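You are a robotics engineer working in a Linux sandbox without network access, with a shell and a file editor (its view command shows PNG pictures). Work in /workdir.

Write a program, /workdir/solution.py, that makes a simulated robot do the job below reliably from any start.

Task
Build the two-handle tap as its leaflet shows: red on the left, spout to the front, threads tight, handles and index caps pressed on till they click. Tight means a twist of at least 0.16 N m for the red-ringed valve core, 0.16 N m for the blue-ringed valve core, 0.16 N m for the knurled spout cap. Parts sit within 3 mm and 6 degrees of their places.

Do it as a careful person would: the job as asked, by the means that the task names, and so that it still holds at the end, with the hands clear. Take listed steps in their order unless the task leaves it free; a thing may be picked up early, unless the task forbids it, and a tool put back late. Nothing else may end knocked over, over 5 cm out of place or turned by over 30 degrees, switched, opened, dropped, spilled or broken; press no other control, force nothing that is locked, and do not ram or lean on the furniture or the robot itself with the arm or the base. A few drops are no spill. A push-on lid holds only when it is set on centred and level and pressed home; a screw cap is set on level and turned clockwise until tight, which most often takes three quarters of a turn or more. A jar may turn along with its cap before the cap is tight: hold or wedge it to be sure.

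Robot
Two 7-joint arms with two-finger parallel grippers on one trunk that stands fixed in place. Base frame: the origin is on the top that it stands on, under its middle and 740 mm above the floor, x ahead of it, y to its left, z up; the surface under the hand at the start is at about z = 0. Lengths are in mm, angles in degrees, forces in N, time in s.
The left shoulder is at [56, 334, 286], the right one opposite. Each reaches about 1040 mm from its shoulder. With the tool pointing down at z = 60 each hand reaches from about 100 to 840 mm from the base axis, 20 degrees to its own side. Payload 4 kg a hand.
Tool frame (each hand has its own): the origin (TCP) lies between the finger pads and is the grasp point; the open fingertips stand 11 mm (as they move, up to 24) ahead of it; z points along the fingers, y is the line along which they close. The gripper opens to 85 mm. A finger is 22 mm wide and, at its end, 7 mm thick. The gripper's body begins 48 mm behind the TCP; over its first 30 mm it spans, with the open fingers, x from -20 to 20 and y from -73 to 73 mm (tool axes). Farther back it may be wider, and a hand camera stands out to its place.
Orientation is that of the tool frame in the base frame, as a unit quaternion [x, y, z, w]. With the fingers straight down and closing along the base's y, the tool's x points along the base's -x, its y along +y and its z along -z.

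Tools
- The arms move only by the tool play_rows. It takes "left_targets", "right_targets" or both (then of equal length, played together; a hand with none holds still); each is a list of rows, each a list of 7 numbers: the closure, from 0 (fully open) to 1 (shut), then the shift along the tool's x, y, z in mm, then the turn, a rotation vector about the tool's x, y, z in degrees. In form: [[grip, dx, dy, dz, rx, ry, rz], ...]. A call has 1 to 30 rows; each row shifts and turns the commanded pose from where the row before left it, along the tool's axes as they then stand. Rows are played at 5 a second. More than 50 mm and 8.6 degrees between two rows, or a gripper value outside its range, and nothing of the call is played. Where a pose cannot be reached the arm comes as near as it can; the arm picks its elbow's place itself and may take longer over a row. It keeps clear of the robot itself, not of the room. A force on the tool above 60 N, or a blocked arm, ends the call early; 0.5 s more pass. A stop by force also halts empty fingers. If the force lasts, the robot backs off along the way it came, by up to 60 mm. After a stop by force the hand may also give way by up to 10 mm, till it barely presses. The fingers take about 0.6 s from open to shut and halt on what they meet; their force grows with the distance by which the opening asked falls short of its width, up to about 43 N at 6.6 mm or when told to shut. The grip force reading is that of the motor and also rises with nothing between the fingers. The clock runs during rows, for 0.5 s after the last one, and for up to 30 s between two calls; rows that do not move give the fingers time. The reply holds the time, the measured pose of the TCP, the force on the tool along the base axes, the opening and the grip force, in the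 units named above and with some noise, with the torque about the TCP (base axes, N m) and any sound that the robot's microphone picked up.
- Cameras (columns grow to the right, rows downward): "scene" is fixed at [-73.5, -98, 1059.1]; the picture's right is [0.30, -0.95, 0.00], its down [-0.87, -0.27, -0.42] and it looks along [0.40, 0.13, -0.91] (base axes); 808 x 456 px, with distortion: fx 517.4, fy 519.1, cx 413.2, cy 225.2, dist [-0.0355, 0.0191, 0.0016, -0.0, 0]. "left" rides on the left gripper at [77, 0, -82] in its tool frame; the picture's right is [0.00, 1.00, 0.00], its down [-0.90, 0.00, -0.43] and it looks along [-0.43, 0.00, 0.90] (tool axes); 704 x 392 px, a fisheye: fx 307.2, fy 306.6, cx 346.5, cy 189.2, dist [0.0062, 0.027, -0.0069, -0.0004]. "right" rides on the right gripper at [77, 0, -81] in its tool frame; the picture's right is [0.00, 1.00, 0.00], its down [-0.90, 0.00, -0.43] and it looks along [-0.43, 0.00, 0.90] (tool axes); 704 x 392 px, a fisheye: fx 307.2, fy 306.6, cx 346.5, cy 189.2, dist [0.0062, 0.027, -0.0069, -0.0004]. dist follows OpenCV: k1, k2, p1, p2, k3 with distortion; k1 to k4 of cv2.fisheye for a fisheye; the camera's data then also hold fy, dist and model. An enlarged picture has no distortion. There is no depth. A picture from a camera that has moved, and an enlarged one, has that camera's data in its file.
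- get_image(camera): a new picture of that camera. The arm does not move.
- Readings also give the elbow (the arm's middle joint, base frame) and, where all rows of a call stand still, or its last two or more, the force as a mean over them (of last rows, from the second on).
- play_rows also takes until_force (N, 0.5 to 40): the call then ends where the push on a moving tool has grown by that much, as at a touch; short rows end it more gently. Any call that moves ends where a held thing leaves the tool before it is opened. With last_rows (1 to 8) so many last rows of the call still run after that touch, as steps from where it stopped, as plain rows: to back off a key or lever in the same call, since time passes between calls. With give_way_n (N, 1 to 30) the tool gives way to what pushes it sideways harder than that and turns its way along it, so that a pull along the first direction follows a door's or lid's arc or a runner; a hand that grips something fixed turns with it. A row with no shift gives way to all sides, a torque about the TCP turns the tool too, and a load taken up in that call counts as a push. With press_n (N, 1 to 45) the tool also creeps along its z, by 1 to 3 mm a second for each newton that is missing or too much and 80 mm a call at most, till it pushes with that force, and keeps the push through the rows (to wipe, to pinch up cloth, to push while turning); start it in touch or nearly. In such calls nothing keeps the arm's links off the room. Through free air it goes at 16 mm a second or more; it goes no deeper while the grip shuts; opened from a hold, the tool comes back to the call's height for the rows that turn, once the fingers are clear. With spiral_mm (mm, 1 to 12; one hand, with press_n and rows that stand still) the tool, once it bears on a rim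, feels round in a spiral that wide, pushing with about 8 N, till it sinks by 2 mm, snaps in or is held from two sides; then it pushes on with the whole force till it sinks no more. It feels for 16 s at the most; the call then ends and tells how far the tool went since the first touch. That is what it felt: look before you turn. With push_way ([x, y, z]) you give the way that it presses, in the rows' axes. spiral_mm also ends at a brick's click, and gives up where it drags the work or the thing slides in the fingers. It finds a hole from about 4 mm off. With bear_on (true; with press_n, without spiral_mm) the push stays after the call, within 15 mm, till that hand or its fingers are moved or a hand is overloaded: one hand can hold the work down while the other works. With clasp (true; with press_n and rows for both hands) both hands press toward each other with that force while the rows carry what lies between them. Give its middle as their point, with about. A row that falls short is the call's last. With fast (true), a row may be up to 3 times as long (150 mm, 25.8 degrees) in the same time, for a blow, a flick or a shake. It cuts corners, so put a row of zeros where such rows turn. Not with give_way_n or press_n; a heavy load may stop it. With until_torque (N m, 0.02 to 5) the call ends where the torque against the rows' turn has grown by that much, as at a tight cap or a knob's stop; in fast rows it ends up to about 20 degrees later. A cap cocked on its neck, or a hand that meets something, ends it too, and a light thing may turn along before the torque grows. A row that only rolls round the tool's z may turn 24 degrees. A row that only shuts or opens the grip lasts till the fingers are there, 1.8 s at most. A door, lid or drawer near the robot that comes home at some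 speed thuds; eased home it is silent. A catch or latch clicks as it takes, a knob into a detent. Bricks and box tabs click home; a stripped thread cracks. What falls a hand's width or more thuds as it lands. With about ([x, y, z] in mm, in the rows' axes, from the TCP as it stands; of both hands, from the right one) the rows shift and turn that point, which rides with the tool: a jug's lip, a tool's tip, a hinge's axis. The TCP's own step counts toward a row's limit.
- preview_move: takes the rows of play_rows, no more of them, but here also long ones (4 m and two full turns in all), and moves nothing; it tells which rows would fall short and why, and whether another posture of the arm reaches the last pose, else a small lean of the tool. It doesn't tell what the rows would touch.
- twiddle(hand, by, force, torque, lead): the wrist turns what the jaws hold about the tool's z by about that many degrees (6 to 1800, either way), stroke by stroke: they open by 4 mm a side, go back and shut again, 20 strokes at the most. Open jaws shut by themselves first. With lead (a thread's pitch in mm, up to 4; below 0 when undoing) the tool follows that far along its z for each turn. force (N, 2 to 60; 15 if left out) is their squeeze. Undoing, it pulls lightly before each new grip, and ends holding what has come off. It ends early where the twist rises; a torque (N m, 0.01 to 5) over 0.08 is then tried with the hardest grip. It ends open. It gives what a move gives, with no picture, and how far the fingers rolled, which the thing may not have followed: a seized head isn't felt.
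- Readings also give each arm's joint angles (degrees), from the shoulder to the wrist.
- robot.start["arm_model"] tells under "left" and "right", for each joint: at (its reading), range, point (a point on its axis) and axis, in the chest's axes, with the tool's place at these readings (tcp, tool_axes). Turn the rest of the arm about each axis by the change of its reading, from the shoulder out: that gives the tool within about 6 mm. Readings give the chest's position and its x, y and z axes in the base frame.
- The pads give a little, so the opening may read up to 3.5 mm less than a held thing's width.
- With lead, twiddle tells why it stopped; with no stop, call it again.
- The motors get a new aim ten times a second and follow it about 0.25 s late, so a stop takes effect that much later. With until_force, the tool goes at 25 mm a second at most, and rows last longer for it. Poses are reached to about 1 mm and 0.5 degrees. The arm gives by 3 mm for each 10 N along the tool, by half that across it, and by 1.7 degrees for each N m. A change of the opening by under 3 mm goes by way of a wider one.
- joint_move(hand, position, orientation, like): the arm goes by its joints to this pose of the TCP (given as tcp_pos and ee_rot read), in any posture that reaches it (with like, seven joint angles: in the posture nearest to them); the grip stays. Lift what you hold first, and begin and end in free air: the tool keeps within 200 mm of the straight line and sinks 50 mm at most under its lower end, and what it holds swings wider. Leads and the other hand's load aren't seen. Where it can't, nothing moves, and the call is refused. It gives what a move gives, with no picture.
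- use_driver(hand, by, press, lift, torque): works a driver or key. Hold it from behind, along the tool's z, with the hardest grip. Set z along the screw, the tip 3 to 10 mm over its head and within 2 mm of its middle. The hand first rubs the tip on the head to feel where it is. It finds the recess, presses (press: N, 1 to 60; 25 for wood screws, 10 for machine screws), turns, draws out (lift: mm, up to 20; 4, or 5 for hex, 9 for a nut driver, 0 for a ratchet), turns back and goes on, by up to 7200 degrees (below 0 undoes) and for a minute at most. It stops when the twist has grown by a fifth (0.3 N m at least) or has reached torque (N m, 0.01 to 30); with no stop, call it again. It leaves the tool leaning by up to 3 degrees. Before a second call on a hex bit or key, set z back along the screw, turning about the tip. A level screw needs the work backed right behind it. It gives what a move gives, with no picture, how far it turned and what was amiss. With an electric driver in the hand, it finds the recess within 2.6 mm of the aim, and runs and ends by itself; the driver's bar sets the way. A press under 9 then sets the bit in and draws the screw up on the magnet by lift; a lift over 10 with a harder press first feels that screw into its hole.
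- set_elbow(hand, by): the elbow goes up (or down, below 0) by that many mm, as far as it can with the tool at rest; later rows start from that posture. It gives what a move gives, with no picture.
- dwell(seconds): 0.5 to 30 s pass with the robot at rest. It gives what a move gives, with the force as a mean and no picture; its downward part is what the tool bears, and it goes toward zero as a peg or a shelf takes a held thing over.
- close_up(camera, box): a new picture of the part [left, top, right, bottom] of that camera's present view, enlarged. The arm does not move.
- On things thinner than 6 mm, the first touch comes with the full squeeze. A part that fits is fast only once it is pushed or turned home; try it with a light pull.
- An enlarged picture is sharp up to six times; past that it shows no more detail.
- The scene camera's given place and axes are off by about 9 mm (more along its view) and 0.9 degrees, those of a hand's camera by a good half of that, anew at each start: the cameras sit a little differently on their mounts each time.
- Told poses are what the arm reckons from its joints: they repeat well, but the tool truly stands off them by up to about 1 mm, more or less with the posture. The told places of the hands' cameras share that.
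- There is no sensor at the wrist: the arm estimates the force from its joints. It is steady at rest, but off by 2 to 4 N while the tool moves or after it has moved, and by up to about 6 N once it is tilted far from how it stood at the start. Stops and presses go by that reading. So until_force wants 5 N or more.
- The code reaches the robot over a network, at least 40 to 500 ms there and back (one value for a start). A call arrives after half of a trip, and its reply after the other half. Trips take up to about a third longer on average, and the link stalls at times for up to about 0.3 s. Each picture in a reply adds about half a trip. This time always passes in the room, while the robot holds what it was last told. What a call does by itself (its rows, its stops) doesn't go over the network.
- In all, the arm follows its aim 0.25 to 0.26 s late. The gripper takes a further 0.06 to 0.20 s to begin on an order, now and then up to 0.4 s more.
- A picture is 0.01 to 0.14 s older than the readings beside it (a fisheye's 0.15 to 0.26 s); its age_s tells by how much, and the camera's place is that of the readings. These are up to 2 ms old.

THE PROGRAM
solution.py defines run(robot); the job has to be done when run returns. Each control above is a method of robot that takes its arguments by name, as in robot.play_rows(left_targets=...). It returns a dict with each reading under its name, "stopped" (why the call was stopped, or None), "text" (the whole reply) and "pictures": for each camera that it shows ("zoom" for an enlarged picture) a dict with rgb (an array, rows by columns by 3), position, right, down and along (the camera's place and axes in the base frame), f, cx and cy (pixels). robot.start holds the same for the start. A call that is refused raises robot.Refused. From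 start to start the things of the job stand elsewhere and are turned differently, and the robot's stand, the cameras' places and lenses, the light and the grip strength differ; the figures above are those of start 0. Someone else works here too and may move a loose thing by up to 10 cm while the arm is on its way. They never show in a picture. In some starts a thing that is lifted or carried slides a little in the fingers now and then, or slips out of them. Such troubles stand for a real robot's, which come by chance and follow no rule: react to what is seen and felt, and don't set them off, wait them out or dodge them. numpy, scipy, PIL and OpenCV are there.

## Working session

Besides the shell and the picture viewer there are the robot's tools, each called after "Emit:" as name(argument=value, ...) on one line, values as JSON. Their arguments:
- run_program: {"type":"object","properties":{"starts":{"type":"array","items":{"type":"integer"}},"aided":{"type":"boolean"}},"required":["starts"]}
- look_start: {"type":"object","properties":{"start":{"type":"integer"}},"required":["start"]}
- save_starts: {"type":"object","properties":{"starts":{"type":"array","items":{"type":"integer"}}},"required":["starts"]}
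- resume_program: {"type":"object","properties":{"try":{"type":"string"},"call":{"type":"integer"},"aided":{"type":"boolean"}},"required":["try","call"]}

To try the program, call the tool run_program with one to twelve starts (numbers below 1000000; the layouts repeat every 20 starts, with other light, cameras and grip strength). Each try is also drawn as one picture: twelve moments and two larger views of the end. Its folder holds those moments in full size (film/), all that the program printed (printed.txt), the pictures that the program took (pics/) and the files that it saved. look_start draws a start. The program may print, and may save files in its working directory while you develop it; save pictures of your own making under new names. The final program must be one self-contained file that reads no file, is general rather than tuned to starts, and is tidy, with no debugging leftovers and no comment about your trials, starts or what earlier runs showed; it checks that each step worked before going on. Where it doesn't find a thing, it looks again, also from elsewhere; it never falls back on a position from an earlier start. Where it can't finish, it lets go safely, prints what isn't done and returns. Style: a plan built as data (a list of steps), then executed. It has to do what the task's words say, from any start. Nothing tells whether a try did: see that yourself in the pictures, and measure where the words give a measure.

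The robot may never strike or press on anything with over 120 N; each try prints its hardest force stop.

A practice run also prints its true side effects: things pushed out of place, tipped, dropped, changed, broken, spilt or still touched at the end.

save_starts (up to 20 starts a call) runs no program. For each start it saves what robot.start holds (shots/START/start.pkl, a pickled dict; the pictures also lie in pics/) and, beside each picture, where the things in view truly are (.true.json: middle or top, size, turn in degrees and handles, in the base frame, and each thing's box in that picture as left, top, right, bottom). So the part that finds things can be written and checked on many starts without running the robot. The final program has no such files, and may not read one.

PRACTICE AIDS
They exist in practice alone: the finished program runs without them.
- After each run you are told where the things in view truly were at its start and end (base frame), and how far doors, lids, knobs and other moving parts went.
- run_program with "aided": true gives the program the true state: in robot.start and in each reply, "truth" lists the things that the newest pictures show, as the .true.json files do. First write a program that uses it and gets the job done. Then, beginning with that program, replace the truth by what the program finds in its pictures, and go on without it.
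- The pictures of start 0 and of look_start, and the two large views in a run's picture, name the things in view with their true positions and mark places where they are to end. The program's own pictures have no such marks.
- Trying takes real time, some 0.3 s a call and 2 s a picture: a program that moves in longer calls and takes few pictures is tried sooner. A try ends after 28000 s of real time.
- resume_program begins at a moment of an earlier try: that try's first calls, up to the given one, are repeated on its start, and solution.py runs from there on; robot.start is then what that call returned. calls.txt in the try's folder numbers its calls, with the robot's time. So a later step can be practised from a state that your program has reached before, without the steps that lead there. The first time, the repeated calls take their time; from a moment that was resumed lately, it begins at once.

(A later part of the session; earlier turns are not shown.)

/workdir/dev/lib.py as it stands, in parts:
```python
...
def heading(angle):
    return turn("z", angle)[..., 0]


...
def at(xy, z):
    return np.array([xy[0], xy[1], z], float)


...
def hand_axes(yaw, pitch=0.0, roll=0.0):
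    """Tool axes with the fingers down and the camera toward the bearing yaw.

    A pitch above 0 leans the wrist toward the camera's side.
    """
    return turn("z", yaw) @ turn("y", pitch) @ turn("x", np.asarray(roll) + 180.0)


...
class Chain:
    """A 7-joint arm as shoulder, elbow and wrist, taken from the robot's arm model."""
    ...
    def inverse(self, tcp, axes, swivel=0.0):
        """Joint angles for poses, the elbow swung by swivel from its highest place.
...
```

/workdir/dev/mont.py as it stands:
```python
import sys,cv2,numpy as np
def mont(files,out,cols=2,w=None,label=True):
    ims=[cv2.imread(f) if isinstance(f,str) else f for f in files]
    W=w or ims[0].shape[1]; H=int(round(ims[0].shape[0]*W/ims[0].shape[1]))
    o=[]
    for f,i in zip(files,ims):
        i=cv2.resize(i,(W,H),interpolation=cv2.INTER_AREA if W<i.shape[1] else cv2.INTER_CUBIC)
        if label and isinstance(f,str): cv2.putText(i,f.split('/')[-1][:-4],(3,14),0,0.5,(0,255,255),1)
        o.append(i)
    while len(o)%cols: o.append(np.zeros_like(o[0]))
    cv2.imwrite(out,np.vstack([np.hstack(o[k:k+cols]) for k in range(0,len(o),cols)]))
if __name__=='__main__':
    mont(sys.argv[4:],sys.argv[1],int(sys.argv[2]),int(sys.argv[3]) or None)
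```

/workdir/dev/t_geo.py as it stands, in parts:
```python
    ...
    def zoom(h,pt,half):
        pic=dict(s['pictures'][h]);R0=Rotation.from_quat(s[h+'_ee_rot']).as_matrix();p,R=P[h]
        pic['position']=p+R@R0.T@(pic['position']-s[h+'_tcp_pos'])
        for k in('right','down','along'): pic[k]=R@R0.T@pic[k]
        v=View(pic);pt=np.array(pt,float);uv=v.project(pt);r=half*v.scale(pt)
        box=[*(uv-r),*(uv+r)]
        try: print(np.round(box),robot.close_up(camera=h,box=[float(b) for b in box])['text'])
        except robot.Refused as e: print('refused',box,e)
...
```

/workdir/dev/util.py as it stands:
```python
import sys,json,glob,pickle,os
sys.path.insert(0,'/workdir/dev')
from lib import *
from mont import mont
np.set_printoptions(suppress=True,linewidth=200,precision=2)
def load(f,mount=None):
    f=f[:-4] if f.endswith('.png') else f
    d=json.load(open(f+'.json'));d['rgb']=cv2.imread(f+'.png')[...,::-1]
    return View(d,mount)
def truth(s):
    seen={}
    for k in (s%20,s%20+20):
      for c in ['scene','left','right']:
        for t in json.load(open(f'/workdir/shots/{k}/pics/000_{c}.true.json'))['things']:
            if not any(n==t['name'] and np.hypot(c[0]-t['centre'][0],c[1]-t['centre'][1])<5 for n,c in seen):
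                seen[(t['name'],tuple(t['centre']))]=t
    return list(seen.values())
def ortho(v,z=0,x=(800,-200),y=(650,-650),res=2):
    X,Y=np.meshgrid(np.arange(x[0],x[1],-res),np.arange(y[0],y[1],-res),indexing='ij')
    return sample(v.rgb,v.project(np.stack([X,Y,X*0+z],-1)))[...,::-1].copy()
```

Emit:
run_program(starts=[2,4,11,12,13,14,19])

```text
start 2: the program crashed; ended at 19 s after 7 calls; force stops 0; side effects: none; picture: runs/010_start2/film.png
truly, at the start (base frame, mm): valve seat middle [331.0, 74.0, 7.0], turned 149.0 degrees; chrome shroud middle [92.0, 18.0, 22.0], turned -95.0 degrees; valve seat middle [234.0, -92.0, 7.0], turned 31.0 degrees; chrome shroud middle [209.0, -205.0, 22.0], turned 122.0 degrees; slide ring middle [424.0, 87.0, 10.0], turned -88.0 degrees; swivel spout middle [453.0, -385.0, 40.0], turned 1.0 degrees; red-ringed valve core middle [227.0, 15.0, 23.0], turned 155.0 degrees; red-ringed cross handle middle [410.0, 249.0, 12.0], turned -8.0 degrees; red index cap middle [224.0, 132.0, 8.0], turned 144.0 degrees; blue-ringed valve core middle [157.0, -30.0, 23.0], turned -156.0 degrees; blue-ringed cross handle middle [294.0, -364.0, 12.0], turned 111.0 degrees; blue index cap middle [198.0, -360.0, 8.0], turned -75.0 degrees; knurled spout cap middle [512.0, 171.0, 10.0], turned -125.0 degrees; ring rest middle [424.0, 87.0, 4.0], turned -88.0 degrees; two-handle tap leaflet middle [625.0, -130.0, 133.0], turned -92.0 degrees
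truly, at the end (base frame, mm): valve seat middle [331.0, 74.0, 7.0], turned 149.0 degrees; chrome shroud middle [92.0, 18.0, 22.0], turned -95.0 degrees; valve seat middle [234.0, -92.0, 7.0], turned 31.0 degrees; chrome shroud middle [209.0, -205.0, 22.0], turned 122.0 degrees; slide ring middle [424.0, 87.0, 10.0], turned -88.0 degrees; swivel spout middle [453.0, -385.0, 40.0], turned 1.0 degrees; red-ringed valve core middle [227.0, 15.0, 23.0], turned 155.0 degrees; red-ringed cross handle middle [410.0, 249.0, 12.0], turned -8.0 degrees; red index cap middle [224.0, 132.0, 8.0], turned 144.0 degrees; blue-ringed valve core middle [157.0, -30.0, 23.0], turned -156.0 degrees; blue-ringed cross handle middle [294.0, -364.0, 12.0], turned 111.0 degrees; blue index cap middle [198.0, -360.0, 8.0], turned -75.0 degrees; knurled spout cap middle [512.0, 171.0, 10.0], turned -125.0 degrees
Traceback (most recent call last):
  File "solution.py", line 852, in run
    h.swing(p,R,h.chain.inverse(p,R)[0])
    ~~~~~~~^^^^^^^^^^^^^^^^^^^^^^^^^^^^^
  File "solution.py", line 790, in swing
    reply = self.take(self.call(
                      ~~~~~~~~~^
  File "solution.py", line 751, in call
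    raise Trouble(f"{control} was refused: {refusal}") from None
<run_path>.Trouble: joint_move was refused: it found no way there; nothing moved

start 4: the program crashed; ended at 20 s after 7 calls; force stops 0; side effects: none; picture: runs/010_start4/film.png
truly, at the start (base frame, mm): valve seat middle [220.0, 392.0, 7.0], turned -70.0 degrees; chrome shroud middle [161.0, -98.0, 22.0], turned -110.0 degrees; valve seat middle [211.0, -187.0, 7.0], turned -144.0 degrees; chrome shroud middle [541.0, -313.0, 22.0], turned 151.0 degrees; slide ring middle [398.0, 195.0, 10.0], turned -99.0 degrees; swivel spout middle [415.0, -302.0, 40.0], turned 1.0 degrees; red-ringed valve core middle [26.0, 222.0, 23.0], turned 105.0 degrees; red-ringed cross handle middle [321.0, 171.0, 12.0], turned -91.0 degrees; red index cap middle [317.0, 351.0, 8.0], turned 90.0 degrees; blue-ringed valve core middle [73.0, -240.0, 23.0], turned -58.0 degrees; blue-ringed cross handle middle [307.0, -305.0, 12.0], turned -34.0 degrees; blue index cap middle [174.0, -409.0, 8.0], turned -69.0 degrees; knurled spout cap middle [388.0, 270.0, 10.0], turned 12.0 degrees; two-handle tap leaflet middle [565.0, -36.0, 133.0], turned -89.0 degrees; ring rest middle [398.0, 195.0, 4.0], turned -99.0 degrees
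truly, at the end (base frame, mm): valve seat middle [220.0, 392.0, 7.0], turned -70.0 degrees; chrome shroud middle [161.0, -98.0, 22.0], turned -110.0 degrees; valve seat middle [211.0, -187.0, 7.0], turned -144.0 degrees; chrome shroud middle [541.0, -313.0, 22.0], turned 151.0 degrees; slide ring middle [398.0, 195.0, 10.0], turned -99.0 degrees; swivel spout middle [415.0, -302.0, 40.0], turned 1.0 degrees; red-ringed valve core middle [26.0, 222.0, 23.0], turned 105.0 degrees; red-ringed cross handle middle [321.0, 171.0, 12.0], turned -91.0 degrees; red index cap middle [317.0, 351.0, 8.0], turned 90.0 degrees; blue-ringed valve core middle [73.0, -240.0, 23.0], turned -58.0 degrees; blue-ringed cross handle middle [307.0, -305.0, 12.0], turned -34.0 degrees; blue index cap middle [174.0, -409.0, 8.0], turned -69.0 degrees; knurled spout cap middle [388.0, 270.0, 10.0], turned 12.0 degrees
Traceback (most recent call last):
  File "solution.py", line 852, in run
    h.swing(p,R,h.chain.inverse(p,R)[0])
    ~~~~~~~^^^^^^^^^^^^^^^^^^^^^^^^^^^^^
  File "solution.py", line 790, in swing
    reply = self.take(self.call(
                      ~~~~~~~~~^
  File "solution.py", line 751, in call
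    raise Trouble(f"{control} was refused: {refusal}") from None
<run_path>.Trouble: joint_move was refused: it found no way there; nothing moved

start 11: the program crashed; ended at 19 s after 7 calls; force stops 0; side effects: none; picture: runs/010_start11/film.png
truly, at the start (base frame, mm): valve seat middle [283.0, 290.0, 7.0], turned -165.0 degrees; chrome shroud middle [282.0, 217.0, 22.0], turned -102.0 degrees; valve seat middle [189.0, -400.0, 7.0], turned 126.0 degrees; chrome shroud middle [242.0, -235.0, 22.0], turned 9.0 degrees; slide ring middle [402.0, 166.0, 10.0], turned -86.0 degrees; swivel spout middle [381.0, -296.0, 40.0], turned -4.0 degrees; red-ringed valve core middle [170.0, 390.0, 23.0], turned 61.0 degrees; red-ringed cross handle middle [185.0, 173.0, 12.0], turned 0.0 degrees; red index cap middle [166.0, 252.0, 8.0], turned -110.0 degrees; blue-ringed valve core middle [156.0, -217.0, 23.0], turned -93.0 degrees; blue-ringed cross handle middle [265.0, -317.0, 12.0], turned -118.0 degrees; blue index cap middle [196.0, -458.0, 8.0], turned -129.0 degrees; knurled spout cap middle [297.0, 150.0, 10.0], turned -76.0 degrees; ring rest middle [402.0, 166.0, 4.0], turned -86.0 degrees; two-handle tap leaflet middle [554.0, -120.0, 133.0], turned -90.0 degrees
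truly, at the end (base frame, mm): valve seat middle [283.0, 290.0, 7.0], turned -165.0 degrees; chrome shroud middle [282.0, 217.0, 22.0], turned -102.0 degrees; valve seat middle [189.0, -400.0, 7.0], turned 126.0 degrees; chrome shroud middle [242.0, -235.0, 22.0], turned 9.0 degrees; slide ring middle [402.0, 166.0, 10.0], turned -86.0 degrees; swivel spout middle [381.0, -296.0, 40.0], turned -4.0 degrees; red-ringed valve core middle [170.0, 390.0, 23.0], turned 61.0 degrees; red-ringed cross handle middle [185.0, 173.0, 12.0], turned 0.0 degrees; red index cap middle [166.0, 252.0, 8.0], turned -110.0 degrees; blue-ringed valve core middle [156.0, -217.0, 23.0], turned -93.0 degrees; blue-ringed cross handle middle [265.0, -317.0, 12.0], turned -118.0 degrees; blue index cap middle [196.0, -458.0, 8.0], turned -129.0 degrees; knurled spout cap middle [297.0, 150.0, 10.0], turned -76.0 degrees
Traceback (most recent call last):
  File "solution.py", line 852, in run
    h.swing(p,R,h.chain.inverse(p,R)[0])
    ~~~~~~~^^^^^^^^^^^^^^^^^^^^^^^^^^^^^
  File "solution.py", line 790, in swing
    reply = self.take(self.call(
                      ~~~~~~~~~^
  File "solution.py", line 751, in call
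    raise Trouble(f"{control} was refused: {refusal}") from None
<run_path>.Trouble: joint_move was refused: it found no way there; nothing moved

start 12: the program crashed; ended at 17 s after 7 calls; force stops 0; side effects: none; picture: runs/010_start12/film.png
truly, at the start (base frame, mm): valve seat middle [401.0, 328.0, 7.0], turned 115.0 degrees; chrome shroud middle [171.0, 133.0, 22.0], turned -47.0 degrees; valve seat middle [252.0, -379.0, 7.0], turned 9.0 degrees; chrome shroud middle [173.0, 62.0, 22.0], turned -84.0 degrees; slide ring middle [316.0, 238.0, 10.0], turned -119.0 degrees; swivel spout middle [405.0, -245.0, 40.0], turned -1.0 degrees; red-ringed valve core middle [231.0, 529.0, 23.0], turned 38.0 degrees; red-ringed cross handle middle [341.0, 400.0, 12.0], turned -71.0 degrees; red index cap middle [274.0, 379.0, 8.0], turned 46.0 degrees; blue-ringed valve core middle [1.0, -214.0, 23.0], turned 120.0 degrees; blue-ringed cross handle middle [255.0, -215.0, 12.0], turned 152.0 degrees; blue index cap middle [135.0, -325.0, 8.0], turned -51.0 degrees; knurled spout cap middle [424.0, 389.0, 10.0], turned -105.0 degrees; two-handle tap leaflet middle [553.0, 87.0, 133.0], turned -94.0 degrees; ring rest middle [316.0, 238.0, 4.0], turned -119.0 degrees
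truly, at the end (base frame, mm): valve seat middle [401.0, 328.0, 7.0], turned 115.0 degrees; chrome shroud middle [171.0, 133.0, 22.0], turned -47.0 degrees; valve seat middle [252.0, -379.0, 7.0], turned 9.0 degrees; chrome shroud middle [173.0, 62.0, 22.0], turned -84.0 degrees; slide ring middle [316.0, 238.0, 10.0], turned -119.0 degrees; swivel spout middle [405.0, -245.0, 40.0], turned -1.0 degrees; red-ringed valve core middle [231.0, 529.0, 23.0], turned 38.0 degrees; red-ringed cross handle middle [341.0, 400.0, 12.0], turned -71.0 degrees; red index cap middle [274.0, 379.0, 8.0], turned 46.0 degrees; blue-ringed valve core middle [1.0, -214.0, 23.0], turned 120.0 degrees; blue-ringed cross handle middle [255.0, -215.0, 12.0], turned 152.0 degrees; blue index cap middle [135.0, -325.0, 8.0], turned -51.0 degrees; knurled spout cap middle [424.0, 389.0, 10.0], turned -105.0 degrees
Traceback (most recent call last):
  File "solution.py", line 852, in run
    h.swing(p,R,h.chain.inverse(p,R)[0])
    ~~~~~~~^^^^^^^^^^^^^^^^^^^^^^^^^^^^^
  File "solution.py", line 790, in swing
    reply = self.take(self.call(
                      ~~~~~~~~~^
  File "solution.py", line 751, in call
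    raise Trouble(f"{control} was refused: {refusal}") from None
<run_path>.Trouble: joint_move was refused: it found no way there; nothing moved

start 13: the program crashed; ended at 19 s after 7 calls; force stops 0; side effects: none; picture: runs/010_start13/film.png
truly, at the start (base frame, mm): valve seat middle [249.0, -110.0, 7.0], turned 117.0 degrees; chrome shroud middle [427.0, 270.0, 22.0], turned -68.0 degrees; valve seat middle [239.0, -448.0, 7.0], turned -18.0 degrees; chrome shroud middle [162.0, -206.0, 22.0], turned -158.0 degrees; slide ring middle [403.0, 172.0, 10.0], turned -82.0 degrees; swivel spout middle [467.0, -400.0, 40.0], turned -14.0 degrees; red-ringed valve core middle [203.0, -36.0, 23.0], turned -32.0 degrees; red-ringed cross handle middle [301.0, 156.0, 12.0], turned -108.0 degrees; red index cap middle [175.0, 241.0, 8.0], turned 39.0 degrees; blue-ringed valve core middle [398.0, -269.0, 23.0], turned 34.0 degrees; blue-ringed cross handle middle [347.0, -468.0, 12.0], turned -21.0 degrees; blue index cap middle [253.0, -510.0, 8.0], turned 104.0 degrees; knurled spout cap middle [518.0, 190.0, 10.0], turned -19.0 degrees; two-handle tap leaflet middle [625.0, -115.0, 133.0], turned -92.0 degrees; ring rest middle [403.0, 172.0, 4.0], turned -82.0 degrees
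truly, at the end (base frame, mm): valve seat middle [249.0, -110.0, 7.0], turned 117.0 degrees; chrome shroud middle [427.0, 270.0, 22.0], turned -68.0 degrees; valve seat middle [239.0, -448.0, 7.0], turned -18.0 degrees; chrome shroud middle [162.0, -206.0, 22.0], turned -158.0 degrees; slide ring middle [403.0, 172.0, 10.0], turned -82.0 degrees; swivel spout middle [467.0, -400.0, 40.0], turned -14.0 degrees; red-ringed valve core middle [203.0, -36.0, 23.0], turned -32.0 degrees; red-ringed cross handle middle [301.0, 156.0, 12.0], turned -108.0 degrees; red index cap middle [175.0, 241.0, 8.0], turned 39.0 degrees; blue-ringed valve core middle [398.0, -269.0, 23.0], turned 34.0 degrees; blue-ringed cross handle middle [347.0, -468.0, 12.0], turned -21.0 degrees; blue index cap middle [253.0, -510.0, 8.0], turned 104.0 degrees; knurled spout cap middle [518.0, 190.0, 10.0], turned -19.0 degrees
Traceback (most recent call last):
  File "solution.py", line 852, in run
    h.swing(p,R,h.chain.inverse(p,R)[0])
    ~~~~~~~^^^^^^^^^^^^^^^^^^^^^^^^^^^^^
  File "solution.py", line 790, in swing
    reply = self.take(self.call(
                      ~~~~~~~~~^
  File "solution.py", line 751, in call
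    raise Trouble(f"{control} was refused: {refusal}") from None
<run_path>.Trouble: joint_move was refused: it found no way there; nothing moved

start 14: the program crashed; ended at 18 s after 7 calls; force stops 0; side effects: none; picture: runs/010_start14/film.png
truly, at the start (base frame, mm): valve seat middle [538.0, 410.0, 7.0], turned -131.0 degrees; chrome shroud middle [269.0, 131.0, 22.0], turned -10.0 degrees; valve seat middle [371.0, -134.0, 7.0], turned 144.0 degrees; chrome shroud middle [225.0, -39.0, 22.0], turned 167.0 degrees; slide ring middle [422.0, 220.0, 10.0], turned -87.0 degrees; swivel spout middle [512.0, -265.0, 40.0], turned -154.0 degrees; red-ringed valve core middle [448.0, 14.0, 23.0], turned -111.0 degrees; red-ringed cross handle middle [377.0, 349.0, 12.0], turned -59.0 degrees; red index cap middle [159.0, 344.0, 8.0], turned -152.0 degrees; blue-ringed valve core middle [448.0, -137.0, 23.0], turned 117.0 degrees; blue-ringed cross handle middle [341.0, -222.0, 12.0], turned -119.0 degrees; blue index cap middle [310.0, -289.0, 8.0], turned -79.0 degrees; knurled spout cap middle [576.0, 321.0, 10.0], turned -78.0 degrees; ring rest middle [422.0, 220.0, 4.0], turned -87.0 degrees; two-handle tap leaflet middle [616.0, 57.0, 133.0], turned -90.0 degrees
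truly, at the end (base frame, mm): valve seat middle [538.0, 410.0, 7.0], turned -131.0 degrees; chrome shroud middle [269.0, 131.0, 22.0], turned -10.0 degrees; valve seat middle [371.0, -134.0, 7.0], turned 144.0 degrees; chrome shroud middle [225.0, -39.0, 22.0], turned 167.0 degrees; slide ring middle [422.0, 220.0, 10.0], turned -87.0 degrees; swivel spout middle [512.0, -265.0, 40.0], turned -154.0 degrees; red-ringed valve core middle [448.0, 14.0, 23.0], turned -111.0 degrees; red-ringed cross handle middle [377.0, 349.0, 12.0], turned -59.0 degrees; red index cap middle [159.0, 344.0, 8.0], turned -152.0 degrees; blue-ringed valve core middle [448.0, -137.0, 23.0], turned 117.0 degrees; blue-ringed cross handle middle [341.0, -222.0, 12.0], turned -119.0 degrees; blue index cap middle [310.0, -289.0, 8.0], turned -79.0 degrees; knurled spout cap middle [576.0, 321.0, 10.0], turned -78.0 degrees
Traceback (most recent call last):
  File "solution.py", line 852, in run
    h.swing(p,R,h.chain.inverse(p,R)[0])
    ~~~~~~~^^^^^^^^^^^^^^^^^^^^^^^^^^^^^
  File "solution.py", line 790, in swing
    reply = self.take(self.call(
                      ~~~~~~~~~^
  File "solution.py", line 751, in call
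    raise Trouble(f"{control} was refused: {refusal}") from None
<run_path>.Trouble: joint_move was refused: it found no way there; nothing moved

start 19: the program crashed; ended at 21 s after 7 calls; force stops 0; side effects: none; picture: runs/010_start19/film.png
truly, at the start (base frame, mm): valve seat middle [58.0, 62.0, 7.0], turned 18.0 degrees; chrome shroud middle [169.0, 465.0, 22.0], turned 155.0 degrees; valve seat middle [300.0, -188.0, 7.0], turned 147.0 degrees; chrome shroud middle [5.0, -116.0, 22.0], turned -12.0 degrees; slide ring middle [308.0, 263.0, 10.0], turned -99.0 degrees; swivel spout middle [355.0, -259.0, 40.0], turned 0.0 degrees; red-ringed valve core middle [345.0, -15.0, 23.0], turned 52.0 degrees; red-ringed cross handle middle [281.0, 378.0, 12.0], turned -79.0 degrees; red index cap middle [208.0, 302.0, 8.0], turned 54.0 degrees; blue-ringed valve core middle [189.0, 18.0, 23.0], turned 65.0 degrees; blue-ringed cross handle middle [157.0, -199.0, 12.0], turned 76.0 degrees; blue index cap middle [267.0, -384.0, 8.0], turned 33.0 degrees; knurled spout cap middle [451.0, 249.0, 10.0], turned 72.0 degrees; two-handle tap leaflet middle [502.0, -17.0, 133.0], turned -87.0 degrees; ring rest middle [308.0, 263.0, 4.0], turned -99.0 degrees
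truly, at the end (base frame, mm): valve seat middle [58.0, 62.0, 7.0], turned 18.0 degrees; chrome shroud middle [169.0, 465.0, 22.0], turned 155.0 degrees; valve seat middle [300.0, -188.0, 7.0], turned 147.0 degrees; chrome shroud middle [5.0, -116.0, 22.0], turned -12.0 degrees; slide ring middle [308.0, 263.0, 10.0], turned -99.0 degrees; swivel spout middle [355.0, -259.0, 40.0], turned 0.0 degrees; red-ringed valve core middle [345.0, -15.0, 23.0], turned 52.0 degrees; red-ringed cross handle middle [281.0, 378.0, 12.0], turned -79.0 degrees; red index cap middle [208.0, 302.0, 8.0], turned 54.0 degrees; blue-ringed valve core middle [189.0, 18.0, 23.0], turned 65.0 degrees; blue-ringed cross handle middle [157.0, -199.0, 12.0], turned 76.0 degrees; blue index cap middle [267.0, -384.0, 8.0], turned 33.0 degrees; knurled spout cap middle [451.0, 249.0, 10.0], turned 72.0 degrees
Traceback (most recent call last):
  File "solution.py", line 852, in run
    h.swing(p,R,h.chain.inverse(p,R)[0])
    ~~~~~~~^^^^^^^^^^^^^^^^^^^^^^^^^^^^^
  File "solution.py", line 790, in swing
    reply = self.take(self.call(
                      ~~~~~~~~~^
  File "solution.py", line 751, in call
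    raise Trouble(f"{control} was refused: {refusal}") from None
<run_path>.Trouble: joint_move was refused: it found no way there; nothing moved
```

```bash
cd /workdir; cat > /tmp/a.py <<'EOF'
import sys; sys.path.insert(0,'dev')
from util import *
st=pickle.load(open('shots/0/start.pkl','rb'))
c=Chain(st['arm_model']['left'],st['chest position'])
print(c.limits.T)
for r,z,p in ((350,520,-15),(350,520,6),(350,420,6),(330,400,3),(300,400,0),(300,380,0),(350,380,5)):
    print(r,z,p,c.inverse(at(c.shoulder+r*heading(-16),z),hand_axes(-8,p)))
import time
for s in (2,4,11,12,13,14,19):
    V=[load(f) for f in sorted(glob.glob(f'runs/010_start{s}/pics/*zoom.png'))]
    t=time.time()
    print(s,[ (round(sc,3),b and b.middle[:2].tolist(),b and b.yaw) for sc,b in map(spot_board,V)],time.time()-t)
EOF
python /tmp/a.py;  python dev/mont.py dev/a.png 4 440 runs/010_start{14,19}/pics/*zoom.png
```

```text
[[-175. -126. -175.    2. -175. -117. -175.]
 [ 175.  126.  175.  145.  175.  117.  175.]]
350 520 -15 (array([18.36, -3.06, -0.  , 72.  ,  2.68, 96.29, -9.72]), np.float64(20.712025047028064))
350 520 6 (array([ 15.32,  13.33,   0.  ,  51.73,  -0.89, 120.89,  -7.74]), np.float64(-3.888492797783826))
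350 420 6 (array([ 15.32,   9.42,  -0.  ,  75.67,  -0.78, 100.86,  -7.43]), np.float64(16.142121548130632))
330 400 3 (array([15.63,  4.32,  0.  , 85.01, -0.4 , 93.65, -7.64]), np.float64(23.354225294346833))
300 400 0 (array([16.  , -1.95,  0.  , 91.38, -0.  , 90.58, -8.  ]), np.float64(26.42378099275173))
300 380 0 (array([16.  , -1.89,  0.  , 94.97, -0.  , 86.93, -8.  ]), np.float64(30.073133697695113))
350 380 5 (array([15.43,  8.56, -0.  , 83.91, -0.65, 92.48, -7.43]), np.float64(24.515810127268594))
2 [(0.0, None, None), (0.309, [357.0, -102.0], 0.0), (0.0, [366.0, -183.0], -160.0), (0.63, [366.0, -96.0], 0.0)] 1.2488961219787598
4 [(0.0, None, None), (0.107, [309.0, -78.0], 0.0), (0.0, None, None), (0.505, [300.0, -51.0], 0.0)] 0.9868383407592773
11 [(0.0, None, None), (0.102, [312.0, -45.0], 2.0), (0.0, [666.0, -165.0], -66.0), (0.532, [318.0, -45.0], 0.0)] 0.9219932556152344
12 [(0.0, [627.0, 267.0], -14.0), (0.312, [303.0, 51.0], 0.0), (0.0, None, None), (0.451, [303.0, 57.0], 0.0)] 0.7969162464141846
13 [(0.0, None, None), (0.258, [363.0, -87.0], 2.0), (0.0, [354.0, -186.0], 50.0), (0.793, [354.0, -99.0], 0.0)] 0.9704840183258057
14 [(0.0, [702.0, 225.0], -12.0), (0.287, [357.0, 51.0], 0.0), (0.0, None, None), (0.432, [360.0, 51.0], 0.0)] 0.9228415489196777
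19 [(0.0, None, None), (0.165, [261.0, 0.0], 0.0), (0.0, [357.0, -195.0], -156.0), (0.376, [255.0, -3.0], 0.0)] 0.9836087226867676
```

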